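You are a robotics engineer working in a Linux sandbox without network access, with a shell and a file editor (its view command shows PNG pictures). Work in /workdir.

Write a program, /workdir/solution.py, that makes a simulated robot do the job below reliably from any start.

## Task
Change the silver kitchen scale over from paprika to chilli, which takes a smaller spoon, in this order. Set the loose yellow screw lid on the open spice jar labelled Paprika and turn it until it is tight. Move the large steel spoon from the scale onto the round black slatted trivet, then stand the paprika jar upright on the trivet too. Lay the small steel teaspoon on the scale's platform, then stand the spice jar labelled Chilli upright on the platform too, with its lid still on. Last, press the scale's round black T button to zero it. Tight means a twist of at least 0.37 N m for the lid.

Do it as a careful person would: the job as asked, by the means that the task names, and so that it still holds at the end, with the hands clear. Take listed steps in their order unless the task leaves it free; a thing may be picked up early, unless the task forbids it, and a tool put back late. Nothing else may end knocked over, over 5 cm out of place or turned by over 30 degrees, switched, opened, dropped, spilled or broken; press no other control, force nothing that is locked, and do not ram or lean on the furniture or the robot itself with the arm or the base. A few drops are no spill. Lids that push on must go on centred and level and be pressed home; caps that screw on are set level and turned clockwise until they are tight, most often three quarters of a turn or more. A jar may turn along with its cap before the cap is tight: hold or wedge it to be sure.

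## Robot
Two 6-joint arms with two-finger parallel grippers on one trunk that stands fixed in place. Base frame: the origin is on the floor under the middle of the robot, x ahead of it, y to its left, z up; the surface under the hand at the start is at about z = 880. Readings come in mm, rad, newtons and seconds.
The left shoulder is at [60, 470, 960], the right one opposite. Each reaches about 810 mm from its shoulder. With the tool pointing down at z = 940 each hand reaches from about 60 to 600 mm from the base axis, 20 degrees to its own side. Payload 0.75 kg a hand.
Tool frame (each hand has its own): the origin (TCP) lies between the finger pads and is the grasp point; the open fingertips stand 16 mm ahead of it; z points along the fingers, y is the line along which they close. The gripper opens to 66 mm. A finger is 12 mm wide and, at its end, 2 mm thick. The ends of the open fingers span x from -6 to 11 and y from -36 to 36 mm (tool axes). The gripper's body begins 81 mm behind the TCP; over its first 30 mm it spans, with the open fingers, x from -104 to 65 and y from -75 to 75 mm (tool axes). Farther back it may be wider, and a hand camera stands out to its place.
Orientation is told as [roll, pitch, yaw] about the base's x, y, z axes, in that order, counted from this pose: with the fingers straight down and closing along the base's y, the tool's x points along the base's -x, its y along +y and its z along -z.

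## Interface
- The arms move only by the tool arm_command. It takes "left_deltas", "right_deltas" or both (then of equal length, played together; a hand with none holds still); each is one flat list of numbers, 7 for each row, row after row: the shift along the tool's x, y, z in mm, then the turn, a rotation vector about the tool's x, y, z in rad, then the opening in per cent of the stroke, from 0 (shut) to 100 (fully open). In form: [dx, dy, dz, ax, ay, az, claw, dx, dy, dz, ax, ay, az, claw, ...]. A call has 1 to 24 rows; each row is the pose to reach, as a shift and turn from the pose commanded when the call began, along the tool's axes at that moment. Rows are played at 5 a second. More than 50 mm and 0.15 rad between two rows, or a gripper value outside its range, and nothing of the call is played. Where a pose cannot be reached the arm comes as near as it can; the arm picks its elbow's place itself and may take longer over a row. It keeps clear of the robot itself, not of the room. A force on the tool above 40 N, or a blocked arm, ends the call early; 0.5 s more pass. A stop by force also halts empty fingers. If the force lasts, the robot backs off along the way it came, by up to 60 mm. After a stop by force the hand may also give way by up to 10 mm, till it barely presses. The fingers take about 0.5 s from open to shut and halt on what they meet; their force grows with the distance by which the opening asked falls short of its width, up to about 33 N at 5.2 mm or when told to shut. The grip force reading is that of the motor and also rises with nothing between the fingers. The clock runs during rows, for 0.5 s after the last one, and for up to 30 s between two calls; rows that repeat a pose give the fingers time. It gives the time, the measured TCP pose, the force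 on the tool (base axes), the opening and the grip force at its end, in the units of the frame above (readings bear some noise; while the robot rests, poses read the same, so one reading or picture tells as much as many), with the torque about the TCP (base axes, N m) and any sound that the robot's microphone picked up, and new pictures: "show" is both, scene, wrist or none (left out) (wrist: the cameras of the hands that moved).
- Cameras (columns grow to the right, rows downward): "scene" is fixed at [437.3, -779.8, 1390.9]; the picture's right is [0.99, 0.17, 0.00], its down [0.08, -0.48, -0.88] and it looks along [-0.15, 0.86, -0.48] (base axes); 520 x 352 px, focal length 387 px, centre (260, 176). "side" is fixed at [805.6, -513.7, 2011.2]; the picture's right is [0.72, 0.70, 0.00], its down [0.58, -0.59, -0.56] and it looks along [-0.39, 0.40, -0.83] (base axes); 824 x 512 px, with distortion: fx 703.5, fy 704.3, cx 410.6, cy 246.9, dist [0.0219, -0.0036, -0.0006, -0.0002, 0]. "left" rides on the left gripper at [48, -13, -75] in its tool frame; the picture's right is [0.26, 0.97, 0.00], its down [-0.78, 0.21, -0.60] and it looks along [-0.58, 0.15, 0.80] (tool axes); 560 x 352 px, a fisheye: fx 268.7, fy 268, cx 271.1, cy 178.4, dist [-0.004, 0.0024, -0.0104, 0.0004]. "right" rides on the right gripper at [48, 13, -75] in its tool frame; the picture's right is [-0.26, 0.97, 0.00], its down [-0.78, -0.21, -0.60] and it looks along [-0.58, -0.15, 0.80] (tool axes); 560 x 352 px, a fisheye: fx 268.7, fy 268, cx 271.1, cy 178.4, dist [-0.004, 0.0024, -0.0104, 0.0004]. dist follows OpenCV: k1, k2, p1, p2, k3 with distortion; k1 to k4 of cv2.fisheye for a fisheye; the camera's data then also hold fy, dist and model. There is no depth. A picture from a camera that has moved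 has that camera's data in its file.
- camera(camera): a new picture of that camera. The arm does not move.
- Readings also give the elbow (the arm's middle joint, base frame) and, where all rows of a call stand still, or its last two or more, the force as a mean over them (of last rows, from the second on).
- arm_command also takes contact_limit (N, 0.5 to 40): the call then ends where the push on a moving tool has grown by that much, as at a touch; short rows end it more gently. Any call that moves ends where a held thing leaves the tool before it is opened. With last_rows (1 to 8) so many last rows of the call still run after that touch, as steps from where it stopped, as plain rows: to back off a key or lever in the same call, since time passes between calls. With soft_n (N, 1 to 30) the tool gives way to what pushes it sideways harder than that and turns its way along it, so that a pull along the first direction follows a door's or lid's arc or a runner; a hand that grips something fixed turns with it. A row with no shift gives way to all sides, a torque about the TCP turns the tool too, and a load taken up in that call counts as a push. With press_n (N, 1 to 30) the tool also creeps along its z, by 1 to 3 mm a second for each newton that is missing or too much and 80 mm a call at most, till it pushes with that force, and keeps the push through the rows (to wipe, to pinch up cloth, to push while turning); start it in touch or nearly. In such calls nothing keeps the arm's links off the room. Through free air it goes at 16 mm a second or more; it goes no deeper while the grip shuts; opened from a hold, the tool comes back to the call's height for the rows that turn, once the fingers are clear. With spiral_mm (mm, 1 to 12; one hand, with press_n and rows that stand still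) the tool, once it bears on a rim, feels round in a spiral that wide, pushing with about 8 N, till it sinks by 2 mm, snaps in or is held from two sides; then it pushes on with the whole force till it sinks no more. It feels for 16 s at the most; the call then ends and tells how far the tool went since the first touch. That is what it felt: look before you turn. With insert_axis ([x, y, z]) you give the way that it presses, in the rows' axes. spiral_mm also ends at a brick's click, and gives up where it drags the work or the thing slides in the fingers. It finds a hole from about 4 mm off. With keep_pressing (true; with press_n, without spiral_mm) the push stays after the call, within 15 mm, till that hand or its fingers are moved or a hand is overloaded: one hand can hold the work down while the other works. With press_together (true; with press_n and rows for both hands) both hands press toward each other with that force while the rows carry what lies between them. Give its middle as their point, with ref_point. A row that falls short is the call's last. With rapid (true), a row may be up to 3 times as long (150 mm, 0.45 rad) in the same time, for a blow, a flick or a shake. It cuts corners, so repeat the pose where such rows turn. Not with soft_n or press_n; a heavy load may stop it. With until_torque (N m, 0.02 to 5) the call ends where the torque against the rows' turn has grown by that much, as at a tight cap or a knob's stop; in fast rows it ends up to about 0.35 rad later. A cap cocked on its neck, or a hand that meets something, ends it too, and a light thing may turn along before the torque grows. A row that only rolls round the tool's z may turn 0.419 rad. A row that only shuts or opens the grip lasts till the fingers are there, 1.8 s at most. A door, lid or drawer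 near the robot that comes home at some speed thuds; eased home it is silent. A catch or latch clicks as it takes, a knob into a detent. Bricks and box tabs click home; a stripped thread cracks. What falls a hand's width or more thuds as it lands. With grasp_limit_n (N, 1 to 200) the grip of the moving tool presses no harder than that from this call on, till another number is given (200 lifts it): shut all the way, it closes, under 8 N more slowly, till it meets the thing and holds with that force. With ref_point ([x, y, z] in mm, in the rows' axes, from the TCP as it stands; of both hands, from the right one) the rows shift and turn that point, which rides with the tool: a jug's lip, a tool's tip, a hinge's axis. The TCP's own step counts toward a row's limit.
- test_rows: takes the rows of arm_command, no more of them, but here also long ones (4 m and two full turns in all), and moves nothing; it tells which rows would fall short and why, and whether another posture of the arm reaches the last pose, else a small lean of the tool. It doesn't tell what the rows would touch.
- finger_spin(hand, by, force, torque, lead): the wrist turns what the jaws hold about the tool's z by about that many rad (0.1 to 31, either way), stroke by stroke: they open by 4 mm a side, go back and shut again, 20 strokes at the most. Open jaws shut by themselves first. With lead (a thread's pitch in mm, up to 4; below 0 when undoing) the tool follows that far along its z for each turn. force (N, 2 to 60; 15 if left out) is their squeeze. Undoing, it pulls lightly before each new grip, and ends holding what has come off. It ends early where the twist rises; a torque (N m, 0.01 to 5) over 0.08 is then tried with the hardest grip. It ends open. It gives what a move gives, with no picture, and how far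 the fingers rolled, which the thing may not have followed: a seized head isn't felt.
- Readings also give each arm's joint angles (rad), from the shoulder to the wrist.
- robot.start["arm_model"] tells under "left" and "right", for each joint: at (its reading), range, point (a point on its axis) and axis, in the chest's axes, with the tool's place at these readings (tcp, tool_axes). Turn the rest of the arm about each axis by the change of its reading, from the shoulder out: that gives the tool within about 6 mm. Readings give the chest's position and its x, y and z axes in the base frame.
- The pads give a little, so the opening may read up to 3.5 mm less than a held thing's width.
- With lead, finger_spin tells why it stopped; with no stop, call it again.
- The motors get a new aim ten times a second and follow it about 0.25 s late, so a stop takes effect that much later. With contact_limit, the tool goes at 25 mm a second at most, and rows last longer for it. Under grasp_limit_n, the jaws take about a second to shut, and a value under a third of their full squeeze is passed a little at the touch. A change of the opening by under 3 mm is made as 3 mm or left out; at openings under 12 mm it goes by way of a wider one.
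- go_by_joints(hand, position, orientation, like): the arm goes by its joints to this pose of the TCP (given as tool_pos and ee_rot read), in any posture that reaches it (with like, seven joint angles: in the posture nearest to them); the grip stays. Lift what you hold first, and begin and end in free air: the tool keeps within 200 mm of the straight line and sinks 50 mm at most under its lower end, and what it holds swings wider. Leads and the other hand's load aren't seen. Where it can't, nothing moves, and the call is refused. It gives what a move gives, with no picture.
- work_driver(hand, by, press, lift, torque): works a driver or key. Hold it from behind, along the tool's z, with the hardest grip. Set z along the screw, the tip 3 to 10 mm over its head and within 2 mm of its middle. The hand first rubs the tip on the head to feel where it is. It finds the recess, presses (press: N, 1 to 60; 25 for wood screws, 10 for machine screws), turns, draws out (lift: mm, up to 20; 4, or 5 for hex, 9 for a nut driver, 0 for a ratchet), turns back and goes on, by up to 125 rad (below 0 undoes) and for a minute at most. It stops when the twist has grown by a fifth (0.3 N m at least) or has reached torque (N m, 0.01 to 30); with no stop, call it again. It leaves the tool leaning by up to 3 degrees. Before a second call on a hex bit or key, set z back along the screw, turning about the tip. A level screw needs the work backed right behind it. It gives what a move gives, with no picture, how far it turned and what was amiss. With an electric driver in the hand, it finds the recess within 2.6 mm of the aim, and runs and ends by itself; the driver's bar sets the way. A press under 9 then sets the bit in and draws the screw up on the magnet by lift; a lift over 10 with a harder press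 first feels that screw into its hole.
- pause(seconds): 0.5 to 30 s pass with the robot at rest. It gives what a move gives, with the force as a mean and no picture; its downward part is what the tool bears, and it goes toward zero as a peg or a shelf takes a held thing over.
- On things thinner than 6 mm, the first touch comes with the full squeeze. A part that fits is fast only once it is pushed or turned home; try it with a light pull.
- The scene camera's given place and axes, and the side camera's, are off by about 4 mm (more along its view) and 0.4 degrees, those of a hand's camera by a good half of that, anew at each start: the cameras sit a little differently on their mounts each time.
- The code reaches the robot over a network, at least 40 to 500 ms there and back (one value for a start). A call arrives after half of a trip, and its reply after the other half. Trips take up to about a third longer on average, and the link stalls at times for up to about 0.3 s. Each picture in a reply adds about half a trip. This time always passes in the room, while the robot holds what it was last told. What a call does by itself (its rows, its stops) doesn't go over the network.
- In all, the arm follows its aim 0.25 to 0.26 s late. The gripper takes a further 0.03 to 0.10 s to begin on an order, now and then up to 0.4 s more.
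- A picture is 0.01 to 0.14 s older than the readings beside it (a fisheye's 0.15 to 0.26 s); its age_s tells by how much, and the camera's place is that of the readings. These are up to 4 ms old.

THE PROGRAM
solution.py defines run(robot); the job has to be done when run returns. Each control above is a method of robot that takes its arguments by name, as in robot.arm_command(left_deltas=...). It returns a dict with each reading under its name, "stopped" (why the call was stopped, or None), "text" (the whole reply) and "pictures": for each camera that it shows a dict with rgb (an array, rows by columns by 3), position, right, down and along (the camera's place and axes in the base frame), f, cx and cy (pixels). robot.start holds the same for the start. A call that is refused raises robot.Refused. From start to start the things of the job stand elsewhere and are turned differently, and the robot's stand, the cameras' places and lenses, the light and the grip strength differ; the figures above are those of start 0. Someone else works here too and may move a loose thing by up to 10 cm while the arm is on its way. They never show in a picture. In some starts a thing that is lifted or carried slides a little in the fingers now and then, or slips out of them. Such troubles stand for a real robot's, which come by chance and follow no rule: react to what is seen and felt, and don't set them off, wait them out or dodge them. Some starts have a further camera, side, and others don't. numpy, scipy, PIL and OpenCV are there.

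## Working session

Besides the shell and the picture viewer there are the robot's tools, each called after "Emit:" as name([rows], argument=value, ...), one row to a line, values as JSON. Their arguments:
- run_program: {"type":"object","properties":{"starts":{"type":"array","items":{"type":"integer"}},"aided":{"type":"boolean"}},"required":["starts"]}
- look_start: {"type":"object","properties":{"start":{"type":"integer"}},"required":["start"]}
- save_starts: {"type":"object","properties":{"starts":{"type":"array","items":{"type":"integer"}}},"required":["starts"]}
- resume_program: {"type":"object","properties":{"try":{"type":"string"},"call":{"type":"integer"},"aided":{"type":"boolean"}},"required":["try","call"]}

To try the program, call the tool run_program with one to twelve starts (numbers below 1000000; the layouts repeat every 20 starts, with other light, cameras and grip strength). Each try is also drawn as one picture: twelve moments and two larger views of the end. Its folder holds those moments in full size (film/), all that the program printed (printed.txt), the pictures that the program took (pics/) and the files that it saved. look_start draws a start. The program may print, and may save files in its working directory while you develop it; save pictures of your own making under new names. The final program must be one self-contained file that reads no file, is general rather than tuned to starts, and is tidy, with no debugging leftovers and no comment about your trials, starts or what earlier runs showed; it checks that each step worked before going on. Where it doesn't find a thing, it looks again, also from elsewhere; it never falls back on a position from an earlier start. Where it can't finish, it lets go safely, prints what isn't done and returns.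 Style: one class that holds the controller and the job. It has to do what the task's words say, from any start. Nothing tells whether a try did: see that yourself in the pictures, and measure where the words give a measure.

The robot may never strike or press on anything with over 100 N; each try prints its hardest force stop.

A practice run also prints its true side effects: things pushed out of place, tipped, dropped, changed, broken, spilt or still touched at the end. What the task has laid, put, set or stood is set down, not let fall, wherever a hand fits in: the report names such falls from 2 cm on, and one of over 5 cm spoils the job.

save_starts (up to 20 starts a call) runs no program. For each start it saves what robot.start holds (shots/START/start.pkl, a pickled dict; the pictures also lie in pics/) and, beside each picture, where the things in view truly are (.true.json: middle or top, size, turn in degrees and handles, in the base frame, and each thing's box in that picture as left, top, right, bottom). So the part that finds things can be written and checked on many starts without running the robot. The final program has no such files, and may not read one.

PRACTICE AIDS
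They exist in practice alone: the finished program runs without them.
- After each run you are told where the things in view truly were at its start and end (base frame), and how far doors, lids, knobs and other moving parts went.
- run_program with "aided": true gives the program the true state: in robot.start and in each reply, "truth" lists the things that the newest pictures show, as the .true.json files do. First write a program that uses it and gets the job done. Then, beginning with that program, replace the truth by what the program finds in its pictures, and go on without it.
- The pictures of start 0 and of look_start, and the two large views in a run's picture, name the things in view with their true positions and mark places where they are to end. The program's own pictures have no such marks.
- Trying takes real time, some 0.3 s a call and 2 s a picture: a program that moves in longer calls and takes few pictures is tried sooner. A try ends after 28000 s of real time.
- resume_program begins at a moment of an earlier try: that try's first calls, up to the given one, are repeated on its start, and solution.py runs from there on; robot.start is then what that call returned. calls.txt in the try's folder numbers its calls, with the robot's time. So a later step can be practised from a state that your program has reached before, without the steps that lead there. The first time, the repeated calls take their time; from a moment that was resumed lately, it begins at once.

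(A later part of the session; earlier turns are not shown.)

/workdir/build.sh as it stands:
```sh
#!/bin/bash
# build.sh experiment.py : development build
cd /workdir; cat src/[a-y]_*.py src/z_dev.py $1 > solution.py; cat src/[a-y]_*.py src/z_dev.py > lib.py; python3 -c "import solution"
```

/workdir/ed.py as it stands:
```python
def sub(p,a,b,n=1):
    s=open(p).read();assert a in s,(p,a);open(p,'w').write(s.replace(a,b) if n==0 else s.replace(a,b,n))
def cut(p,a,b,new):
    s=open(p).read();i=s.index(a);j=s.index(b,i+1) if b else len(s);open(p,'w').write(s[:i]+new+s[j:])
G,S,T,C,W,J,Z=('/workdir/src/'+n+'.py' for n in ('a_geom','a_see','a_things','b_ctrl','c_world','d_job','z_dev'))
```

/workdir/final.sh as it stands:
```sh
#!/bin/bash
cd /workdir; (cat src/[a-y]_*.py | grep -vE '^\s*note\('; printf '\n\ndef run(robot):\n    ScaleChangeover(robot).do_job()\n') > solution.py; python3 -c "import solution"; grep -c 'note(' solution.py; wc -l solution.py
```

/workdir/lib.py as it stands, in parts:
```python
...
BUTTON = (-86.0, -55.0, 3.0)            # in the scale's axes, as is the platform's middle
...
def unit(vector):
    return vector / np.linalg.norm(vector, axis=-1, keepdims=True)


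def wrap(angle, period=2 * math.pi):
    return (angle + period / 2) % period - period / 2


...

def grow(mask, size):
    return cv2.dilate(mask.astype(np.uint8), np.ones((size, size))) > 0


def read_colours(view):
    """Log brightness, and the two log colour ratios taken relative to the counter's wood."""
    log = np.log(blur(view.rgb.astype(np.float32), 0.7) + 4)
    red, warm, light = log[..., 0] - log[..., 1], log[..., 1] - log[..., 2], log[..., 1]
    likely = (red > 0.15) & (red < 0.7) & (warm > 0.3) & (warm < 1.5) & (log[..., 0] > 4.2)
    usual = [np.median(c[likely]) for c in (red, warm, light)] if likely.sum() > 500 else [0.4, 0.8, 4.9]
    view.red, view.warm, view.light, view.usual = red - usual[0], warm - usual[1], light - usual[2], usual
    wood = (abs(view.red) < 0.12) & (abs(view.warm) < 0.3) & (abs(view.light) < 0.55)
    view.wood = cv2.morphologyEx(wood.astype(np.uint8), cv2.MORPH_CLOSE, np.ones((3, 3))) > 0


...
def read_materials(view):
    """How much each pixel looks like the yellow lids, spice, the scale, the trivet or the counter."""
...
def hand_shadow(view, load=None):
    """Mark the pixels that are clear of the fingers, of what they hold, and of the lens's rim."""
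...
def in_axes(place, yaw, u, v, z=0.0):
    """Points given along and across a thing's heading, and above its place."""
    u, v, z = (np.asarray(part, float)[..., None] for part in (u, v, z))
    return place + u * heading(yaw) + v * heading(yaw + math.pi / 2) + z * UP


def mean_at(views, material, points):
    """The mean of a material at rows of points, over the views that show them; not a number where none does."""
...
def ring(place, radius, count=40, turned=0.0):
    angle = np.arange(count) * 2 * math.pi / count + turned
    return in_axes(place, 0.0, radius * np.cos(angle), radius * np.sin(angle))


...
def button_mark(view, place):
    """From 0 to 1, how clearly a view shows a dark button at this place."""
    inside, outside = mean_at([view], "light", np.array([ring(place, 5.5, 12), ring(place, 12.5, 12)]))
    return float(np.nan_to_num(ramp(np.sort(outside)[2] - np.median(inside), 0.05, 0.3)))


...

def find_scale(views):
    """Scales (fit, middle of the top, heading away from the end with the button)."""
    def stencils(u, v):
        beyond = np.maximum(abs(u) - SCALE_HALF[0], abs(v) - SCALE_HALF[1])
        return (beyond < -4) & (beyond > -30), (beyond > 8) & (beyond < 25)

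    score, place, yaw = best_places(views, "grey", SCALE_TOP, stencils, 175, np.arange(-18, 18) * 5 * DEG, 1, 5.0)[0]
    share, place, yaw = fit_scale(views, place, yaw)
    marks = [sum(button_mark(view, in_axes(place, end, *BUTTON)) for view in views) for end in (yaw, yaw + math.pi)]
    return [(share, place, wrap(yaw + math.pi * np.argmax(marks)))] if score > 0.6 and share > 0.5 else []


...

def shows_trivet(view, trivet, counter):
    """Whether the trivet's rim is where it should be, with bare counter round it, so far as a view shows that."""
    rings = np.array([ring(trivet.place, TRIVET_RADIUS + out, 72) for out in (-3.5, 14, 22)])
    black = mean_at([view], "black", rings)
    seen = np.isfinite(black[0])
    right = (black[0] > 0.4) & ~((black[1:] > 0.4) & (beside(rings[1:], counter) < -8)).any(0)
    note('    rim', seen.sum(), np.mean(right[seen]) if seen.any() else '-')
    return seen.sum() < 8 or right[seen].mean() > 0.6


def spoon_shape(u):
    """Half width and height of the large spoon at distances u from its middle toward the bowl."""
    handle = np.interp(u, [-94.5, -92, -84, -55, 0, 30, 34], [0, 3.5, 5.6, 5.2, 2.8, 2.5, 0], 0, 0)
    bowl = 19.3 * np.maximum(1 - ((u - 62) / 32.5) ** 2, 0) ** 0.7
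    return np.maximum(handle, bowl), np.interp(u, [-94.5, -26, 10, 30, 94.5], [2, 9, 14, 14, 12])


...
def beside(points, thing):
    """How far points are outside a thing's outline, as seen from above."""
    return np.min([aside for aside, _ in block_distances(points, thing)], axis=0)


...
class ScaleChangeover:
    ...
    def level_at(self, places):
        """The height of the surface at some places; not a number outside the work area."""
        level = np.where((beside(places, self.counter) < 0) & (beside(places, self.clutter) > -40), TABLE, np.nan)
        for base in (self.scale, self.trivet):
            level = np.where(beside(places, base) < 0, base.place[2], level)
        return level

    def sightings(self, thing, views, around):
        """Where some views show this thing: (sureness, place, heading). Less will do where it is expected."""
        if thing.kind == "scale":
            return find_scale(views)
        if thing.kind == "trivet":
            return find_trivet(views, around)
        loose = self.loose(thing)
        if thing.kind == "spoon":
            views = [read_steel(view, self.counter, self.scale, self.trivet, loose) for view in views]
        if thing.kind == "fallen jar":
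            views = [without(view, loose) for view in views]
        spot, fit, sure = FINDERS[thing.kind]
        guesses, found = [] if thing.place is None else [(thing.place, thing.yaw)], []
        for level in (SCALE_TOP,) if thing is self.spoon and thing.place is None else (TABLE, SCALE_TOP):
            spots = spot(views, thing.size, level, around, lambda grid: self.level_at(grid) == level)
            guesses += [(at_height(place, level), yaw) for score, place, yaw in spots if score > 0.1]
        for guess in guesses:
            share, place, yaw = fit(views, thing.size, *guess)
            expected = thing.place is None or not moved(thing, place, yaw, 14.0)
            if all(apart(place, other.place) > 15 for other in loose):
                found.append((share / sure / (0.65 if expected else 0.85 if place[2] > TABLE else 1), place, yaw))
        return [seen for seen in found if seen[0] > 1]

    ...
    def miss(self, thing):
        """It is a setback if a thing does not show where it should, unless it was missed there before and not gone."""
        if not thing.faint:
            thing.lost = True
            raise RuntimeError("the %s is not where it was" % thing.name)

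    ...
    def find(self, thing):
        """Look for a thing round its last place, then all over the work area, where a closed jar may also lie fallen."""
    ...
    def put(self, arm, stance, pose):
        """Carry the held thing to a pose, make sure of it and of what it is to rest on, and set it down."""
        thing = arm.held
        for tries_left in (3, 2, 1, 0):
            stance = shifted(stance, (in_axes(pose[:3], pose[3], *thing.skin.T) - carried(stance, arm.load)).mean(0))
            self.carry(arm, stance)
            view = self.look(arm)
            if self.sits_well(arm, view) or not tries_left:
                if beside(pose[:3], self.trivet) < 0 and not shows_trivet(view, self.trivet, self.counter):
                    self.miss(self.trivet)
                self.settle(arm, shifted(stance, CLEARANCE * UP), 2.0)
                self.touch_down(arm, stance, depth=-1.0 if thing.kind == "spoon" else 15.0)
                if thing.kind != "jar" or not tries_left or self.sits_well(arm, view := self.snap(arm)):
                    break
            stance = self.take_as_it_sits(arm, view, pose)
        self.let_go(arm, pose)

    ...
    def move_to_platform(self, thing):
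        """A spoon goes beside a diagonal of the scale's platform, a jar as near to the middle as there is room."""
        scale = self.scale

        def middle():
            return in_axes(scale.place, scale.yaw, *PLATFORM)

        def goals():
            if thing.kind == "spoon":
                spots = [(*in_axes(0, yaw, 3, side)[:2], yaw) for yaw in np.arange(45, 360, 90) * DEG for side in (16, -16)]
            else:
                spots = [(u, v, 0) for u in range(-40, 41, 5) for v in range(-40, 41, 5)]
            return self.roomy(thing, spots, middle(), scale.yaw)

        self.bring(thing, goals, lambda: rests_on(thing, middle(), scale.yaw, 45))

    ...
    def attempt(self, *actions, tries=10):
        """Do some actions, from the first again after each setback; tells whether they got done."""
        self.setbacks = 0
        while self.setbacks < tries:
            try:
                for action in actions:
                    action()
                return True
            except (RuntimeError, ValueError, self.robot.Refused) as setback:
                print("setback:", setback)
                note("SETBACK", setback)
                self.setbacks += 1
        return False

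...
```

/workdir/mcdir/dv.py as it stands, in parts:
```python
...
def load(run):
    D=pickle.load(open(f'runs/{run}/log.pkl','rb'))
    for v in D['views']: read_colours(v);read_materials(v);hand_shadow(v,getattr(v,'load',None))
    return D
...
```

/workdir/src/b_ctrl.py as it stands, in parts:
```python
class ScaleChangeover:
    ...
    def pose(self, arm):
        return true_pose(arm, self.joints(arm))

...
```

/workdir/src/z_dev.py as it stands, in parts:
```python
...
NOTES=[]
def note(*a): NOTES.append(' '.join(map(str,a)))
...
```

```bash
cd /workdir && python3 - <<'E'
from ed import *
cut(G,'def grow(mask','def read_colours','')
cut(S,'def shows_trivet','def spoon_shape','''def shows_base(view, base, counter):
    """Whether the rim of the scale or the trivet is where it should be, with bare counter round it, so far as a view shows."""
    material, inset = ("black", 3.5) if base.kind == "trivet" else ("grey", 10.0)
    rings = np.array([ring(base.place, 150, 72)] * 3)
    for _ in range(4):
        rings -= unit(rings - base.place) * (beside(rings, base) - [[-inset], [14], [22]])[..., None]
    shown = mean_at([view], material, rings)
    seen = np.isfinite(shown[0])
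    right = (shown[0] > 0.4) & ~((shown[1:] > 0.4) & (beside(rings[1:], counter) < -8)).any(0)
    note('    rim', seen.sum(), np.mean(right[seen]) if seen.any() else '-')
    return seen.sum() < 8 or right[seen].mean() > 0.6


''')
sub(S,'''def find_scale(views):
    """Scales (fit, middle of the top, heading away from the end with the button)."""''','''def find_scale(views, last_yaw=None):
    """Scales (fit, middle of the top, heading away from the end with the button, or nearest to a known heading)."""''')
sub(S,'''    marks = [sum(button_mark(view, in_axes(place, end, *BUTTON)) for view in views) for end in (yaw, yaw + math.pi)]
    return [(share, place, wrap(yaw + math.pi * np.argmax(marks)))] if score > 0.6 and share > 0.5 else []
''','''    ends = yaw, wrap(yaw + math.pi)
    if last_yaw is None:
        yaw = max(ends, key=lambda end: sum(button_mark(view, in_axes(place, end, *BUTTON)) for view in views))
    else:
        yaw = max(ends, key=lambda end: math.cos(end - last_yaw))
    return [(share, place, yaw)] if score > 0.6 and share > 0.5 else []
''')
sub(W,'return find_scale(views)','return find_scale(views, None if thing.place is None else thing.yaw)')
sub(W,'''                if beside(pose[:3], self.trivet) < 0 and not shows_trivet(view, self.trivet, self.counter):
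                    self.miss(self.trivet)
''','''                for base in (self.scale, self.trivet):
                    if beside(pose[:3], base) < 0 and not shows_base(view, base, self.counter):
                        self.miss(base)
''')
sub(J,'''        scale = self.scale

        def middle():''','''        scale = self.scale
        if scale.lost:
            self.find(scale)

        def middle():''')
sub(J,'except (RuntimeError, ValueError, self.robot.Refused) as setback','except (RuntimeError, ValueError, cv2.error, self.robot.Refused) as setback')
E
cat full.py; ./build.sh full.py
cat > t71.py <<'E'
from dv import *
import sys,lib
for d in sorted(sum([glob.glob('runs/%s*'%p) for p in sys.argv[1:]],[])):
    try: D=pickle.load(open(d+'/log.pkl','rb'))
    except: continue
    V=D['views'];out=[]
    def prep(v): read_colours(v);read_materials(v);hand_shadow(v,v.load);return v
    for i,v in enumerate(V):
        if v.tag.startswith('put') and v.held:
            for b in v.things[2:4]:
                if beside(v.tool[0],b)>0: continue
                prep(v);shows_base(v,b,v.things[0]);l=NOTES[-1].split();out.append('%s%s:%s'%(b.name[0],v.held[0],l[2][:4]))
    # scale found again from single close views
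    v=[v for v in V if v.tag.startswith('view_of')][-1];prep(v);sc=v.things[2];f=find_scale([v],sc.yaw)
    print(d[9:],*out,[(round(a,2),(b-sc.place)[:2].round(1),round(np.degrees(c-sc.yaw),1)) for a,b,c in f],flush=True)
E
python3 t71.py 034 040 2>&1 | sed 's/np.float64//g; s/array//g'
```

```text
def experiment(s):
    s.do_job()
start505 tl:0.95 tp:1.0 tp:1.0 st:0.9 sc:1.0 sc:1.0 [(0.89, ([0. , 0.3]), (0.3))]
start508 tl:0.96 tp:0.96 tp:0.96 st:0.96 sc:1.0 sc:1.0 [(0.89, ([-0.2,  0.1]), (0.1))]
start512 tl:1.0 tp:0.92 tp:0.96 st:0.95 sc:1.0 sc:1.0 [(0.89, ([0. , 0.1]), (0.1))]
start513 tl:1.0 tp:0.92 tp:0.91 st:0.96 sc:1.0 sc:1.0 [(0.89, ([0.1, 0.4]), (0.2))]
start514 tl:0.95 tp:0.88 tp:0.92 st:1.0 sc:1.0 sc:1.0 sc:1.0 sc:1.0 [(0.8, ([ 0.1, -0.8]), (0.2))]
start515 tl:0.97 tp:0.95 tp:0.95 st:1.0 sc:1.0 sc:1.0 [(0.86, ([-0.,  0.]), (0.2))]
start516 tl:1.0 tp:0.83 tp:0.84 tp:0.84 st:0.96 sc:1.0 sc:1.0 [(0.91, ([0. , 0.1]), (0.1))]
start517 tl:0.96 tp:0.96 tp:1.0 st:0.95 sc:1.0 sc:1.0 [(0.89, ([-0.6,  0.2]), (0.2))]
start518 []
start519 tl:0.84 tp:0.88 tp:0.88 tp:0.96 sc:1.0 sc:1.0 sc:1.0 [(0.91, ([0.5, 3.7]), (1.0))]
start518 tl:0.82 tp:0.92 tp:0.92 tp:0.92 st:1.0 sc:1.0 sc:1.0 [(0.89, ([0.1, 0.6]), (0.3))]
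start603 tl:1.0 tp:0.96 tp:1.0 st:1.0 sc:1.0 sc:1.0 [(0.89, ([0.1, 0.5]), (0.2))]
start628 tl:0.93 tp:0.96 tp:0.96 st:1.0 sc:1.0 sc:1.0 [(0.89, ([-0.2,  0.2]), (-0.0))]
start641 tl:1.0 tp:0.92 tp:0.88 st:0.96 sc:1.0 sc:1.0 [(0.89, ([0.2, 0.3]), (0.1))]
start644 tl:0.96 tp:0.96 tp:0.81 st:0.81 sc:1.0 sc:1.0 [(0.89, ([0.1, 0.6]), (0.3))]
start654 tl:1.0 tp:0.96 tp:0.96 st:1.0 sc:1.0 sc:1.0 [(0.87, ([-0.2, -0. ]), (0.2))]
start664 tl:1.0 tp:0.93 tp:0.92 st:0.87 sc:1.0 sc:1.0 [(0.89, ([0.2, 0.1]), (0.1))]
start670 tl:0.87 tp:1.0 tp:0.88 st:0.92 sc:1.0 sc:1.0 [(0.87, ([0.1, 0.6]), (0.3))]
start678 tl:0.82 tp:0.83 tp:0.82 st:0.96 sc:1.0 sc:1.0 [(0.91, ([-0.1, -0. ]), (-0.0))]
start687 tl:0.77 tp:0.95 tp:0.95 st:0.95 sc:1.0 sc:1.0 sc:1.0 [(0.87, ([0.2, 0.2]), (0.2))]
start692 tl:0.90 tp:0.88 tp:0.87 st:0.96 sc:1.0 sc:1.0 [(0.89, ([-0.1, -0. ]), (0.0))]
start696 tl:1.0 tp:0.88 tp:0.8 st:1.0 sc:1.0 sc:1.0 [(0.88, ([-0.2, -0.1]), (-0.1))]
```

```bash
cd /workdir && python3 - <<'E'
from ed import *
sub(J,'''        scale = self.scale
        if scale.lost:
            self.find(scale)

        def middle():''','''        scale = self.scale
        self.find(scale)

        def middle():''')
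E
./final.sh && awk 'length>130' solution.py | wc -l && cp solution.py old/final_041.py && rm -rf old/src_041 && cp -r src old/src_041
```

```text
0
1943 solution.py
0
```

Emit:
run_program(starts=[700,701,702,703,704,705,706,707,708,709,710,711])

```text
start 700: the program ran to its end; ended at 657 s after 330 calls; force stops 0; side effects: none; picture: runs/041_start700/film.png
truly, at the start (base frame, mm): spice jar middle [363.0, 129.0, 948.0], turned 0.0 degrees; spoon middle [412.0, 219.0, 907.0], turned -2.0 degrees; trivet middle [307.0, -252.0, 889.0], turned -4.0 degrees; teaspoon middle [252.0, 233.0, 887.0], turned 103.0 degrees; kitchen scale pan top [438.0, 150.0, 898.0], turned -90.0 degrees; spice jar middle [390.0, -106.0, 930.0], turned -40.0 degrees; kitchen scale tare button middle [334.0, 95.0, 899.0], slid to -0.0 (shut 0.0, open 2.0); lid middle [390.0, -106.0, 974.0], turned -40.0 degrees; lid middle [280.0, 20.0, 889.0], turned -90.0 degrees; kitchen scale middle [420.0, 150.0, 889.0], turned -90.0 degrees; steel stone dish middle [555.0, 390.0, 895.0], turned -90.0 degrees; pitted cherry middle [664.0, -43.0, 916.0], turned 9.0 degrees; pitted cherry middle [665.0, -15.0, 916.0], turned 70.0 degrees; pitted cherry middle [670.0, -66.0, 916.0], turned 37.0 degrees; pitted cherry middle [682.0, 7.0, 916.0], turned -13.0 degrees; pitted cherry middle [687.0, -20.0, 916.0], turned -64.0 degrees
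truly, at the end (base frame, mm): spice jar middle [279.0, -243.0, 948.0], turned -45.0 degrees; spoon middle [326.0, -250.0, 907.0], turned 85.0 degrees; trivet middle [307.0, -252.0, 889.0], turned -4.0 degrees; teaspoon middle [449.0, 165.0, 905.0], turned 133.0 degrees; kitchen scale pan top [438.0, 150.0, 898.0], turned -90.0 degrees; spice jar middle [424.0, 136.0, 948.0], turned -10.0 degrees; kitchen scale tare button middle [334.0, 95.0, 899.0], slid to -0.0 (shut 0.0, open 2.0); lid middle [279.0, -243.0, 993.0], turned 13.0 degrees; lid middle [424.0, 136.0, 992.0], turned -10.0 degrees; kitchen scale middle [420.0, 150.0, 889.0], turned -90.0 degrees; cherry stone middle [544.0, 386.0, 887.0], turned -43.0 degrees; cherry stone middle [543.0, 398.0, 887.0], turned -90.0 degrees; steel stone dish middle [555.0, 390.0, 895.0], turned -90.0 degrees; cherry stone middle [554.0, 368.0, 887.0], turned -168.0 degrees; cherry stone middle [554.0, 381.0, 887.0], turned 145.0 degrees; cherry stone middle [555.0, 394.0, 887.0], turned 98.0 degrees
truly, parts that move: kitchen scale tare button slides from 0 (shut) to 2 (open) mm: -0 at the start, -0 to 2 on the way, -0 at the end
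setback: the left arm stopped short: stopped in row 9 (left hand): the held thing left the tool; the commanded pose is now the measured one
setback: no hand has room to move the teaspoon
setback: no hand has room to move the teaspoon
the job is done

start 701: the program ran to its end; ended at 539 s after 291 calls; force stops 0; side effects: none; picture: runs/041_start701/film.png
truly, at the start (base frame, mm): spice jar middle [365.0, 162.0, 948.0], turned -5.0 degrees; spoon middle [430.0, 250.0, 907.0], turned 0.0 degrees; trivet middle [324.0, -179.0, 889.0], turned 59.0 degrees; teaspoon middle [232.0, 216.0, 887.0], turned 63.0 degrees; kitchen scale pan top [438.0, 200.0, 898.0], turned -90.0 degrees; spice jar middle [376.0, 27.0, 930.0], turned -174.0 degrees; kitchen scale tare button middle [334.0, 145.0, 899.0], slid to -0.0 (shut 0.0, open 2.0); kitchen scale middle [420.0, 200.0, 889.0], turned -90.0 degrees; lid middle [376.0, 27.0, 974.0], turned -174.0 degrees; lid middle [280.0, 70.0, 889.0], turned -90.0 degrees; steel stone dish middle [555.0, 440.0, 895.0], turned -90.0 degrees; beef short rib middle [456.0, -717.0, 907.0], turned 10.0 degrees; lime middle [650.0, -394.0, 924.0], turned -87.0 degrees; lime middle [664.0, -471.0, 925.0], turned -90.0 degrees; beef short rib middle [470.0, -800.0, 907.0], turned 12.0 degrees
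truly, at the end (base frame, mm): spice jar middle [347.0, -163.0, 948.0], turned -62.0 degrees; spoon middle [315.0, -197.0, 907.0], turned -32.0 degrees; trivet middle [324.0, -179.0, 889.0], turned 59.0 degrees; teaspoon middle [447.0, 216.0, 905.0], turned 134.0 degrees; kitchen scale pan top [438.0, 200.0, 898.0], turned -90.0 degrees; spice jar middle [425.0, 186.0, 948.0], turned -159.0 degrees; kitchen scale tare button middle [334.0, 145.0, 899.0], slid to -0.0 (shut 0.0, open 2.0); lid middle [347.0, -163.0, 993.0], turned -111.0 degrees; lid middle [425.0, 186.0, 992.0], turned -159.0 degrees; kitchen scale middle [420.0, 200.0, 889.0], turned -90.0 degrees; cherry stone middle [544.0, 436.0, 887.0], turned -43.0 degrees; cherry stone middle [543.0, 448.0, 887.0], turned -90.0 degrees; cherry stone middle [554.0, 418.0, 887.0], turned -168.0 degrees; steel stone dish middle [555.0, 440.0, 895.0], turned -90.0 degrees; cherry stone middle [554.0, 431.0, 887.0], turned 145.0 degrees; cherry stone middle [555.0, 444.0, 887.0], turned 98.0 degrees
truly, parts that move: kitchen scale tare button slides from 0 (shut) to 2 (open) mm: -0 at the start, -0 to 2 on the way, -0 at the end
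the job is done

start 702: the program ran to its end; ended at 600 s after 286 calls; force stops 0; side effects: none; picture: runs/041_start702/film.png
truly, at the start (base frame, mm): spice jar middle [390.0, 174.0, 948.0], turned -134.0 degrees; spoon middle [489.0, 210.0, 907.0], turned 107.0 degrees; trivet middle [335.0, -283.0, 889.0], turned -103.0 degrees; teaspoon middle [233.0, 329.0, 887.0], turned -82.0 degrees; kitchen scale pan top [438.0, 200.0, 898.0], turned -90.0 degrees; spice jar middle [304.0, -130.0, 930.0], turned -100.0 degrees; kitchen scale tare button middle [334.0, 145.0, 899.0], slid to -0.0 (shut 0.0, open 2.0); lid middle [304.0, -130.0, 974.0], turned -100.0 degrees; lid middle [280.0, 70.0, 889.0], turned -90.0 degrees; kitchen scale middle [420.0, 200.0, 889.0], turned -90.0 degrees; pitted cherry middle [664.0, 7.0, 916.0], turned 8.0 degrees; pitted cherry middle [670.0, -16.0, 916.0], turned 37.0 degrees; pitted cherry middle [665.0, 34.0, 916.0], turned 70.0 degrees; steel stone dish middle [555.0, 440.0, 895.0], turned -90.0 degrees; pitted cherry middle [687.0, 30.0, 916.0], turned -64.0 degrees; pitted cherry middle [692.0, 2.0, 916.0], turned -40.0 degrees
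truly, at the end (base frame, mm): spice jar middle [342.0, -309.0, 948.0], turned 154.0 degrees; spoon middle [338.0, -264.0, 907.0], turned 169.0 degrees; trivet middle [335.0, -283.0, 889.0], turned -103.0 degrees; teaspoon middle [431.0, 186.0, 905.0], turned -45.0 degrees; kitchen scale pan top [438.0, 200.0, 898.0], turned -90.0 degrees; spice jar middle [457.0, 219.0, 948.0], turned -55.0 degrees; kitchen scale tare button middle [334.0, 145.0, 899.0], slid to -0.0 (shut 0.0, open 2.0); lid middle [342.0, -309.0, 993.0], turned -17.0 degrees; lid middle [457.0, 219.0, 992.0], turned -55.0 degrees; kitchen scale middle [420.0, 200.0, 889.0], turned -90.0 degrees; cherry stone middle [544.0, 436.0, 887.0], turned -43.0 degrees; cherry stone middle [543.0, 448.0, 887.0], turned -90.0 degrees; cherry stone middle [554.0, 418.0, 887.0], turned -168.0 degrees; steel stone dish middle [555.0, 440.0, 895.0], turned -90.0 degrees; cherry stone middle [554.0, 431.0, 887.0], turned 145.0 degrees; cherry stone middle [555.0, 444.0, 887.0], turned 98.0 degrees
truly, parts that move: kitchen scale tare button slides from 0 (shut) to 2 (open) mm: -0 at the start, -0 to 2 on the way, -0 at the end
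the job is done

start 703: the program ran to its end; ended at 466 s after 294 calls; force stops 0; side effects: none; picture: runs/041_start703/film.png
truly, at the start (base frame, mm): spice jar middle [430.0, 143.0, 948.0], turned -59.0 degrees; spoon middle [408.0, 248.0, 907.0], turned 9.0 degrees; trivet middle [303.0, -264.0, 889.0], turned 106.0 degrees; teaspoon middle [241.0, 238.0, 887.0], turned 130.0 degrees; kitchen scale pan top [438.0, 200.0, 898.0], turned -90.0 degrees; spice jar middle [258.0, -35.0, 930.0], turned -79.0 degrees; kitchen scale tare button middle [334.0, 145.0, 899.0], slid to -0.0 (shut 0.0, open 2.0); lid middle [258.0, -35.0, 974.0], turned -79.0 degrees; kitchen scale middle [420.0, 200.0, 889.0], turned -90.0 degrees; lid middle [280.0, 70.0, 889.0], turned -90.0 degrees; steel stone dish middle [555.0, 440.0, 895.0], turned -90.0 degrees
truly, at the end (base frame, mm): spice jar middle [289.0, -239.0, 948.0], turned -104.0 degrees; spoon middle [307.0, -284.0, 907.0], turned -166.0 degrees; trivet middle [303.0, -264.0, 889.0], turned 106.0 degrees; teaspoon middle [400.0, 196.0, 905.0], turned 140.0 degrees; kitchen scale pan top [438.0, 200.0, 898.0], turned -90.0 degrees; spice jar middle [458.0, 213.0, 948.0], turned -34.0 degrees; kitchen scale tare button middle [334.0, 145.0, 899.0], slid to -0.0 (shut 0.0, open 2.0); lid middle [289.0, -239.0, 993.0], turned -24.0 degrees; lid middle [458.0, 213.0, 992.0], turned -34.0 degrees; kitchen scale middle [420.0, 200.0, 889.0], turned -90.0 degrees; cherry stone middle [544.0, 436.0, 887.0], turned -43.0 degrees; cherry stone middle [543.0, 448.0, 887.0], turned -90.0 degrees; cherry stone middle [554.0, 418.0, 887.0], turned -168.0 degrees; steel stone dish middle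 [555.0, 440.0, 895.0], turned -90.0 degrees; cherry stone middle [554.0, 431.0, 887.0], turned 145.0 degrees; cherry stone middle [555.0, 444.0, 887.0], turned 98.0 degrees
truly, parts that move: kitchen scale tare button slides from 0 (shut) to 2 (open) mm: -0 at the start, -0 to 2 on the way, -0 at the end
the job is done

start 704: the program ran to its end; ended at 477 s after 278 calls; force stops 0; side effects: none; picture: runs/041_start704/film.png
truly, at the start (base frame, mm): spice jar middle [409.0, 171.0, 948.0], turned 63.0 degrees; spoon middle [430.0, 250.0, 907.0], turned 0.0 degrees; trivet middle [348.0, -258.0, 889.0], turned -98.0 degrees; teaspoon middle [244.0, 213.0, 887.0], turned -94.0 degrees; kitchen scale pan top [438.0, 200.0, 898.0], turned -90.0 degrees; spice jar middle [389.0, 72.0, 930.0], turned -164.0 degrees; kitchen scale tare button middle [334.0, 145.0, 899.0], slid to -0.0 (shut 0.0, open 2.0); lid middle [389.0, 72.0, 974.0], turned -164.0 degrees; lid middle [280.0, 70.0, 889.0], turned -90.0 degrees; kitchen scale middle [420.0, 200.0, 889.0], turned -90.0 degrees; beef short rib middle [456.0, -717.0, 907.0], turned 10.0 degrees; lime middle [650.0, -394.0, 924.0], turned -87.0 degrees; lime middle [664.0, -471.0, 925.0], turned -90.0 degrees; cherry stone middle [544.0, 436.0, 887.0], turned -43.0 degrees; steel stone dish middle [555.0, 440.0, 895.0], turned -90.0 degrees
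truly, at the end (base frame, mm): spice jar middle [361.0, -234.0, 948.0], turned 37.0 degrees; spoon middle [344.0, -277.0, 907.0], turned 172.0 degrees; trivet middle [348.0, -258.0, 889.0], turned -98.0 degrees; teaspoon middle [453.0, 210.0, 905.0], turned -45.0 degrees; kitchen scale pan top [438.0, 200.0, 898.0], turned -90.0 degrees; spice jar middle [425.0, 184.0, 948.0], turned -164.0 degrees; kitchen scale tare button middle [334.0, 145.0, 899.0], slid to -0.0 (shut 0.0, open 2.0); lid middle [361.0, -234.0, 993.0], turned 73.0 degrees; lid middle [425.0, 184.0, 992.0], turned -164.0 degrees; kitchen scale middle [420.0, 200.0, 889.0], turned -90.0 degrees; cherry stone middle [544.0, 436.0, 887.0], turned -43.0 degrees; cherry stone middle [543.0, 448.0, 887.0], turned -90.0 degrees; steel stone dish middle [555.0, 440.0, 895.0], turned -90.0 degrees; cherry stone middle [554.0, 431.0, 887.0], turned 145.0 degrees; cherry stone middle [555.0, 444.0, 887.0], turned 98.0 degrees; cherry stone middle [567.0, 436.0, 887.0], turned -74.0 degrees
truly, parts that move: kitchen scale tare button slides from 0 (shut) to 2 (open) mm: -0 at the start, -0 to 2 on the way, -0 at the end
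the job is done

start 705: the program ran to its end; ended at 582 s after 278 calls; force stops 0; side effects: none; picture: runs/041_start705/film.png
truly, at the start (base frame, mm): spice jar middle [362.0, 177.0, 948.0], turned -35.0 degrees; spoon middle [487.0, 194.0, 907.0], turned 93.0 degrees; trivet middle [283.0, -200.0, 889.0], turned -20.0 degrees; teaspoon middle [253.0, 174.0, 887.0], turned -111.0 degrees; kitchen scale pan top [438.0, 200.0, 898.0], turned -90.0 degrees; spice jar middle [295.0, -13.0, 930.0], turned 112.0 degrees; kitchen scale tare button middle [334.0, 145.0, 899.0], slid to -0.0 (shut 0.0, open 2.0); lid middle [295.0, -13.0, 974.0], turned 112.0 degrees; kitchen scale middle [420.0, 200.0, 889.0], turned -90.0 degrees; lid middle [280.0, 70.0, 889.0], turned -90.0 degrees; steel stone dish middle [555.0, 440.0, 895.0], turned -90.0 degrees; pitted cherry middle [664.0, 7.0, 916.0], turned 8.0 degrees; pitted cherry middle [670.0, -16.0, 916.0], turned 37.0 degrees; pitted cherry middle [665.0, 34.0, 916.0], turned 70.0 degrees; pitted cherry middle [682.0, 56.0, 916.0], turned -13.0 degrees; pitted cherry middle [687.0, 30.0, 916.0], turned -64.0 degrees
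truly, at the end (base frame, mm): spice jar middle [299.0, -216.0, 948.0], turned 10.0 degrees; spoon middle [263.0, -195.0, 907.0], turned -109.0 degrees; trivet middle [283.0, -200.0, 889.0], turned -20.0 degrees; teaspoon middle [429.0, 190.0, 905.0], turned -42.0 degrees; kitchen scale pan top [438.0, 200.0, 898.0], turned -90.0 degrees; spice jar middle [460.0, 215.0, 948.0], turned 142.0 degrees; kitchen scale tare button middle [334.0, 145.0, 899.0], slid to -0.0 (shut 0.0, open 2.0); lid middle [299.0, -216.0, 993.0], turned -21.0 degrees; lid middle [460.0, 215.0, 992.0], turned 142.0 degrees; kitchen scale middle [420.0, 200.0, 889.0], turned -90.0 degrees; cherry stone middle [544.0, 436.0, 887.0], turned -43.0 degrees; cherry stone middle [543.0, 448.0, 887.0], turned -90.0 degrees; cherry stone middle [554.0, 418.0, 887.0], turned -168.0 degrees; steel stone dish middle [555.0, 440.0, 895.0], turned -90.0 degrees; cherry stone middle [554.0, 431.0, 887.0], turned 145.0 degrees; cherry stone middle [555.0, 444.0, 887.0], turned 98.0 degrees
truly, parts that move: kitchen scale tare button slides from 0 (shut) to 2 (open) mm: -0 at the start, -0 to 2 on the way, -0 at the end
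setback: the teaspoon has moved
the job is done

start 706: the program ran to its end; ended at 503 s after 282 calls; force stops 0; side effects: none; picture: runs/041_start706/film.png
truly, at the start (base frame, mm): spice jar middle [417.0, 188.0, 948.0], turned -62.0 degrees; spoon middle [422.0, 282.0, 907.0], turned -167.0 degrees; trivet middle [280.0, -186.0, 889.0], turned -89.0 degrees; teaspoon middle [267.0, 312.0, 887.0], turned 99.0 degrees; kitchen scale pan top [438.0, 250.0, 898.0], turned -90.0 degrees; spice jar middle [428.0, 14.0, 930.0], turned 17.0 degrees; kitchen scale tare button middle [334.0, 195.0, 899.0], slid to -0.0 (shut 0.0, open 2.0); lid middle [428.0, 14.0, 974.0], turned 17.0 degrees; lid middle [280.0, 120.0, 889.0], turned -90.0 degrees; kitchen scale middle [420.0, 250.0, 889.0], turned -90.0 degrees; steel stone dish middle [555.0, 490.0, 895.0], turned -90.0 degrees; pitted cherry middle [670.0, 34.0, 916.0], turned 37.0 degrees
truly, at the end (base frame, mm): spice jar middle [273.0, -162.0, 948.0], turned -105.0 degrees; spoon middle [284.0, -205.0, 907.0], turned 0.0 degrees; trivet middle [280.0, -186.0, 889.0], turned -89.0 degrees; teaspoon middle [450.0, 265.0, 905.0], turned 135.0 degrees; kitchen scale pan top [438.0, 250.0, 898.0], turned -90.0 degrees; spice jar middle [424.0, 235.0, 948.0], turned 32.0 degrees; kitchen scale tare button middle [334.0, 195.0, 899.0], slid to -0.0 (shut 0.0, open 2.0); lid middle [424.0, 235.0, 992.0], turned 32.0 degrees; lid middle [273.0, -162.0, 993.0], turned -4.0 degrees; kitchen scale middle [420.0, 250.0, 889.0], turned -90.0 degrees; cherry stone middle [544.0, 486.0, 887.0], turned -43.0 degrees; cherry stone middle [543.0, 498.0, 887.0], turned -90.0 degrees; cherry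 stone middle [554.0, 481.0, 887.0], turned 145.0 degrees; steel stone dish middle [555.0, 490.0, 895.0], turned -90.0 degrees; beef short rib middle [456.0, -667.0, 907.0], turned 10.0 degrees; lime middle [650.0, -344.0, 924.0], turned -87.0 degrees
truly, parts that move: kitchen scale tare button slides from 0 (shut) to 2 (open) mm: -0 at the start, -0 to 2 on the way, -0 at the end
the job is done

start 707: the program ran to its end; ended at 479 s after 265 calls; force stops 0; side effects: none; picture: runs/041_start707/film.png
truly, at the start (base frame, mm): spice jar middle [379.0, 209.0, 948.0], turned 153.0 degrees; spoon middle [408.0, 277.0, 907.0], turned -1.0 degrees; trivet middle [326.0, -109.0, 889.0], turned -5.0 degrees; teaspoon middle [230.0, 260.0, 887.0], turned -87.0 degrees; kitchen scale pan top [438.0, 250.0, 898.0], turned -90.0 degrees; spice jar middle [407.0, 67.0, 930.0], turned 10.0 degrees; kitchen scale tare button middle [334.0, 195.0, 899.0], slid to -0.0 (shut 0.0, open 2.0); kitchen scale middle [420.0, 250.0, 889.0], turned -90.0 degrees; lid middle [280.0, 120.0, 889.0], turned -90.0 degrees; lid middle [407.0, 67.0, 974.0], turned 10.0 degrees; beef short rib middle [456.0, -667.0, 907.0], turned 10.0 degrees; steel stone dish middle [555.0, 490.0, 895.0], turned -90.0 degrees; beef short rib middle [470.0, -750.0, 907.0], turned 12.0 degrees; white enamel dish middle [470.0, -750.0, 902.0], turned -78.0 degrees; lime middle [664.0, -421.0, 925.0], turned -90.0 degrees; parsley bunch middle [700.0, -641.0, 1077.0], turned -90.0 degrees
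truly, at the end (base frame, mm): spice jar middle [348.0, -101.0, 948.0], turned 106.0 degrees; spoon middle [305.0, -112.0, 907.0], turned -94.0 degrees; trivet middle [326.0, -109.0, 889.0], turned -5.0 degrees; teaspoon middle [452.0, 261.0, 905.0], turned -46.0 degrees; kitchen scale pan top [438.0, 250.0, 898.0], turned -90.0 degrees; spice jar middle [420.0, 235.0, 948.0], turned 24.0 degrees; kitchen scale tare button middle [334.0, 195.0, 899.0], slid to -0.0 (shut 0.0, open 2.0); lid middle [420.0, 235.0, 992.0], turned 24.0 degrees; kitchen scale middle [420.0, 250.0, 889.0], turned -90.0 degrees; lid middle [348.0, -101.0, 993.0], turned 7.0 degrees; cherry stone middle [543.0, 498.0, 887.0], turned -90.0 degrees; steel stone dish middle [555.0, 490.0, 895.0], turned -90.0 degrees; beef short rib middle [456.0, -667.0, 907.0], turned 10.0 degrees; lime middle [650.0, -344.0, 924.0], turned -87.0 degrees; lime middle [664.0, -421.0, 925.0], turned -90.0 degrees
truly, parts that move: kitchen scale tare button slides from 0 (shut) to 2 (open) mm: -0 at the start, -0 to 2 on the way, -0 at the end
setback: the trivet is not where it was
the job is done

start 708: the program ran to its end; ended at 532 s after 288 calls; force stops 0; side effects: none; picture: runs/041_start708/film.png
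truly, at the start (base frame, mm): spice jar middle [365.0, 201.0, 948.0], turned 76.0 degrees; spoon middle [421.0, 290.0, 907.0], turned -161.0 degrees; trivet middle [291.0, -241.0, 889.0], turned 74.0 degrees; teaspoon middle [254.0, 346.0, 887.0], turned 70.0 degrees; kitchen scale pan top [438.0, 250.0, 898.0], turned -90.0 degrees; spice jar middle [302.0, -30.0, 930.0], turned 71.0 degrees; kitchen scale tare button middle [334.0, 195.0, 899.0], slid to -0.0 (shut 0.0, open 2.0); lid middle [302.0, -30.0, 974.0], turned 71.0 degrees; lid middle [280.0, 120.0, 889.0], turned -90.0 degrees; kitchen scale middle [420.0, 250.0, 889.0], turned -90.0 degrees; steel stone dish middle [555.0, 490.0, 895.0], turned -90.0 degrees; pitted cherry middle [664.0, 57.0, 916.0], turned 8.0 degrees; pitted cherry middle [670.0, 34.0, 916.0], turned 37.0 degrees; pitted cherry middle [665.0, 84.0, 916.0], turned 70.0 degrees
truly, at the end (base frame, mm): spice jar middle [277.0, -261.0, 948.0], turned 30.0 degrees; spoon middle [299.0, -228.0, 907.0], turned -20.0 degrees; trivet middle [291.0, -241.0, 889.0], turned 74.0 degrees; teaspoon middle [425.0, 242.0, 905.0], turned 134.0 degrees; kitchen scale pan top [438.0, 250.0, 898.0], turned -90.0 degrees; spice jar middle [455.0, 269.0, 948.0], turned 102.0 degrees; kitchen scale tare button middle [334.0, 195.0, 899.0], slid to -0.0 (shut 0.0, open 2.0); lid middle [277.0, -261.0, 993.0], turned 28.0 degrees; lid middle [455.0, 269.0, 992.0], turned 102.0 degrees; kitchen scale middle [420.0, 250.0, 889.0], turned -90.0 degrees; cherry stone middle [543.0, 498.0, 887.0], turned -90.0 degrees; steel stone dish middle [555.0, 490.0, 895.0], turned -90.0 degrees; beef short rib middle [456.0, -667.0, 907.0], turned 10.0 degrees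; lime middle [650.0, -345.0, 924.0], turned -87.0 degrees; lime middle [664.0, -421.0, 925.0], turned -90.0 degrees; lime middle [683.0, -292.0, 925.0], turned -92.0 degrees
truly, parts that move: kitchen scale tare button slides from 0 (shut) to 2 (open) mm: -0 at the start, -0 to 2 on the way, -0 at the end
setback: the large spoon is not where it was
the job is done

start 709: the program ran to its end; ended at 504 s after 303 calls; force stops 0; side effects: none; picture: runs/041_start709/film.png
truly, at the start (base frame, mm): spice jar middle [402.0, 164.0, 948.0], turned -13.0 degrees; spoon middle [430.0, 250.0, 907.0], turned 0.0 degrees; trivet middle [269.0, -179.0, 889.0], turned 92.0 degrees; teaspoon middle [260.0, 240.0, 887.0], turned -70.0 degrees; kitchen scale pan top [438.0, 200.0, 898.0], turned -90.0 degrees; spice jar middle [225.0, -19.0, 930.0], turned -154.0 degrees; kitchen scale tare button middle [334.0, 145.0, 899.0], slid to -0.0 (shut 0.0, open 2.0); lid middle [225.0, -19.0, 974.0], turned -154.0 degrees; lid middle [280.0, 70.0, 889.0], turned -90.0 degrees; kitchen scale middle [420.0, 200.0, 889.0], turned -90.0 degrees; steel stone dish middle [555.0, 440.0, 895.0], turned -90.0 degrees; pitted cherry middle [664.0, 7.0, 916.0], turned 8.0 degrees; pitted cherry middle [670.0, -16.0, 916.0], turned 37.0 degrees; pitted cherry middle [665.0, 34.0, 916.0], turned 70.0 degrees
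truly, at the end (base frame, mm): spice jar middle [258.0, -157.0, 948.0], turned -67.0 degrees; spoon middle [274.0, -199.0, 907.0], turned 5.0 degrees; trivet middle [269.0, -179.0, 889.0], turned 92.0 degrees; teaspoon middle [450.0, 209.0, 905.0], turned -48.0 degrees; kitchen scale pan top [438.0, 200.0, 898.0], turned -90.0 degrees; spice jar middle [419.0, 184.0, 948.0], turned -154.0 degrees; kitchen scale tare button middle [334.0, 145.0, 899.0], slid to -0.0 (shut 0.0, open 2.0); lid middle [258.0, -157.0, 993.0], turned -104.0 degrees; lid middle [419.0, 184.0, 992.0], turned -154.0 degrees; kitchen scale middle [420.0, 200.0, 889.0], turned -90.0 degrees; cherry stone middle [544.0, 436.0, 887.0], turned -43.0 degrees; cherry stone middle [543.0, 448.0, 887.0], turned -90.0 degrees; cherry stone middle [554.0, 418.0, 887.0], turned -168.0 degrees; steel stone dish middle [555.0, 440.0, 895.0], turned -90.0 degrees; cherry stone middle [554.0, 431.0, 887.0], turned 145.0 degrees; cherry stone middle [555.0, 444.0, 887.0], turned 98.0 degrees
truly, parts that move: kitchen scale tare button slides from 0 (shut) to 2 (open) mm: -0 at the start, -0 to 2 on the way, -0 at the end
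setback: the teaspoon is not where it was
the job is done

start 710: the program ran to its end; ended at 473 s after 285 calls; force stops 0; side effects: none; picture: runs/041_start710/film.png
truly, at the start (base frame, mm): spice jar middle [473.0, 197.0, 948.0], turned 86.0 degrees; spoon middle [471.0, 266.0, 907.0], turned 175.0 degrees; trivet middle [386.0, -241.0, 889.0], turned -71.0 degrees; teaspoon middle [291.0, 238.0, 887.0], turned -76.0 degrees; kitchen scale pan top [488.0, 200.0, 898.0], turned -90.0 degrees; spice jar middle [350.0, -59.0, 930.0], turned 111.0 degrees; kitchen scale tare button middle [384.0, 145.0, 899.0], slid to -0.0 (shut 0.0, open 2.0); lid middle [350.0, -59.0, 974.0], turned 111.0 degrees; lid middle [330.0, 70.0, 889.0], turned -90.0 degrees; kitchen scale middle [470.0, 200.0, 889.0], turned -90.0 degrees; steel stone dish middle [605.0, 440.0, 895.0], turned -90.0 degrees
truly, at the end (base frame, mm): spice jar middle [387.0, -267.0, 948.0], turned 18.0 degrees; spoon middle [377.0, -224.0, 907.0], turned -159.0 degrees; trivet middle [386.0, -241.0, 889.0], turned -71.0 degrees; teaspoon middle [502.0, 209.0, 905.0], turned -46.0 degrees; kitchen scale pan top [488.0, 200.0, 898.0], turned -90.0 degrees; spice jar middle [475.0, 178.0, 948.0], turned 141.0 degrees; kitchen scale tare button middle [384.0, 145.0, 899.0], slid to -0.0 (shut 0.0, open 2.0); lid middle [387.0, -267.0, 993.0], turned 25.0 degrees; lid middle [475.0, 178.0, 992.0], turned 141.0 degrees; kitchen scale middle [470.0, 200.0, 889.0], turned -90.0 degrees; cherry stone middle [593.0, 448.0, 887.0], turned -90.0 degrees; steel stone dish middle [605.0, 440.0, 895.0], turned -90.0 degrees
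truly, parts that move: kitchen scale tare button slides from 0 (shut) to 2 (open) mm: -0 at the start, -0 to 2 on the way, -0 at the end
the job is done

start 711: the program ran to its end; ended at 565 s after 285 calls; force stops 0; side effects: none; picture: runs/041_start711/film.png
truly, at the start (base frame, mm): spice jar middle [414.0, 113.0, 948.0], turned 44.0 degrees; spoon middle [520.0, 151.0, 907.0], turned 115.0 degrees; trivet middle [375.0, -212.0, 889.0], turned -109.0 degrees; teaspoon middle [303.0, 199.0, 887.0], turned -114.0 degrees; kitchen scale pan top [488.0, 150.0, 898.0], turned -90.0 degrees; spice jar middle [436.0, -46.0, 930.0], turned 86.0 degrees; kitchen scale tare button middle [384.0, 95.0, 899.0], slid to -0.0 (shut 0.0, open 2.0); lid middle [436.0, -46.0, 974.0], turned 86.0 degrees; lid middle [330.0, 20.0, 889.0], turned -90.0 degrees; kitchen scale middle [470.0, 150.0, 889.0], turned -90.0 degrees; cherry stone middle [594.0, 386.0, 887.0], turned -43.0 degrees; cherry stone middle [604.0, 381.0, 887.0], turned 145.0 degrees; cherry stone middle [593.0, 398.0, 887.0], turned -90.0 degrees; steel stone dish middle [605.0, 390.0, 895.0], turned -90.0 degrees; cherry stone middle [617.0, 386.0, 887.0], turned -74.0 degrees; cherry stone middle [606.0, 406.0, 887.0], turned 51.0 degrees
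truly, at the end (base frame, mm): spice jar middle [375.0, -186.0, 948.0], turned 12.0 degrees; spoon middle [373.0, -232.0, 907.0], turned -21.0 degrees; trivet middle [375.0, -212.0, 889.0], turned -109.0 degrees; teaspoon middle [502.0, 161.0, 905.0], turned -45.0 degrees; kitchen scale pan top [488.0, 150.0, 898.0], turned -90.0 degrees; spice jar middle [476.0, 131.0, 948.0], turned 101.0 degrees; kitchen scale tare button middle [384.0, 95.0, 899.0], slid to -0.0 (shut 0.0, open 2.0); lid middle [375.0, -186.0, 993.0], turned 1.0 degrees; lid middle [476.0, 131.0, 992.0], turned 101.0 degrees; kitchen scale middle [470.0, 150.0, 889.0], turned -90.0 degrees; cherry stone middle [594.0, 386.0, 887.0], turned -43.0 degrees; cherry stone middle [593.0, 398.0, 887.0], turned -90.0 degrees; steel stone dish middle [605.0, 390.0, 895.0], turned -90.0 degrees; cherry stone middle [604.0, 368.0, 887.0], turned -168.0 degrees; cherry stone middle [604.0, 381.0, 887.0], turned 145.0 degrees; cherry stone middle [605.0, 394.0, 887.0], turned 98.0 degrees
truly, parts that move: kitchen scale tare button slides from 0 (shut) to 2 (open) mm: -0 at the start, -0 to 2 on the way, -0 at the end
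the job is done
```

View /workdir/runs/041_start703/film.png

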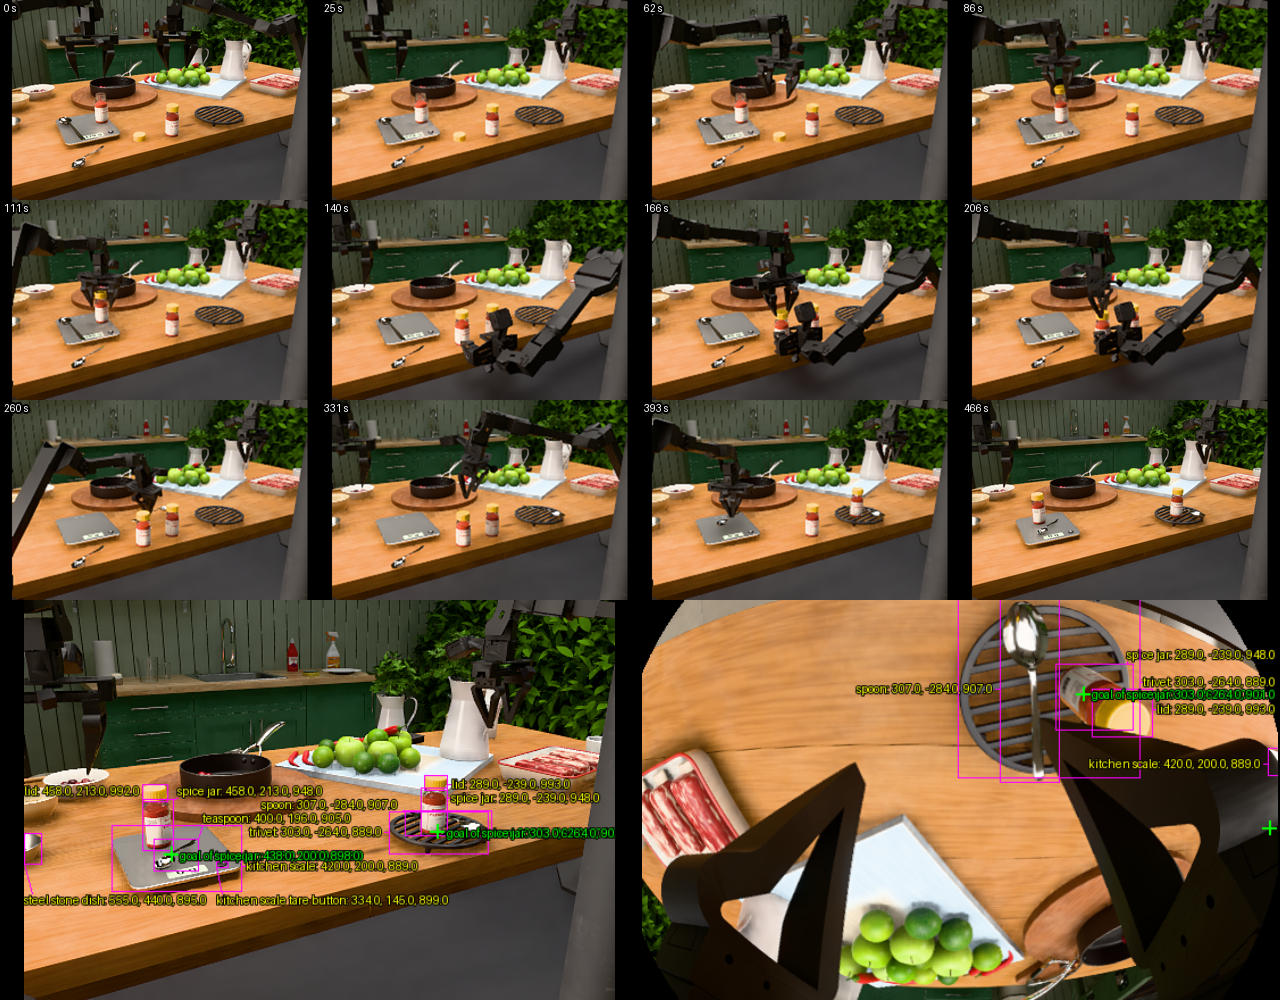

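```bash
cd /workdir && ls runs/041_start703/pics | grep png | tail -14 | tr '\n' ' '; python3 - <<'E'
import cv2,glob,numpy as np
f=sorted(glob.glob('runs/041_start703/pics/*.png'))[-14:]
ims=[cv2.resize(cv2.imread(x),(420,264),interpolation=cv2.INTER_AREA) for x in f[:12]]
for im,x in zip(ims,f): cv2.putText(im,x.split('/')[-1][:-4],(4,14),0,0.5,(255,255,255),1)
cv2.imwrite('tmp/a.png',np.vstack([np.hstack(ims[i:i+3]) for i in range(0,12,3)]))
E
```

```text
257_right.png 260_left.png 263_left.png 266_left.png 278_left.png 286_left.png 288_left.png 290_left.png 293_left.png 302_left.png 312_left.png 316_left.png 318_left.png 333_left.png 
```

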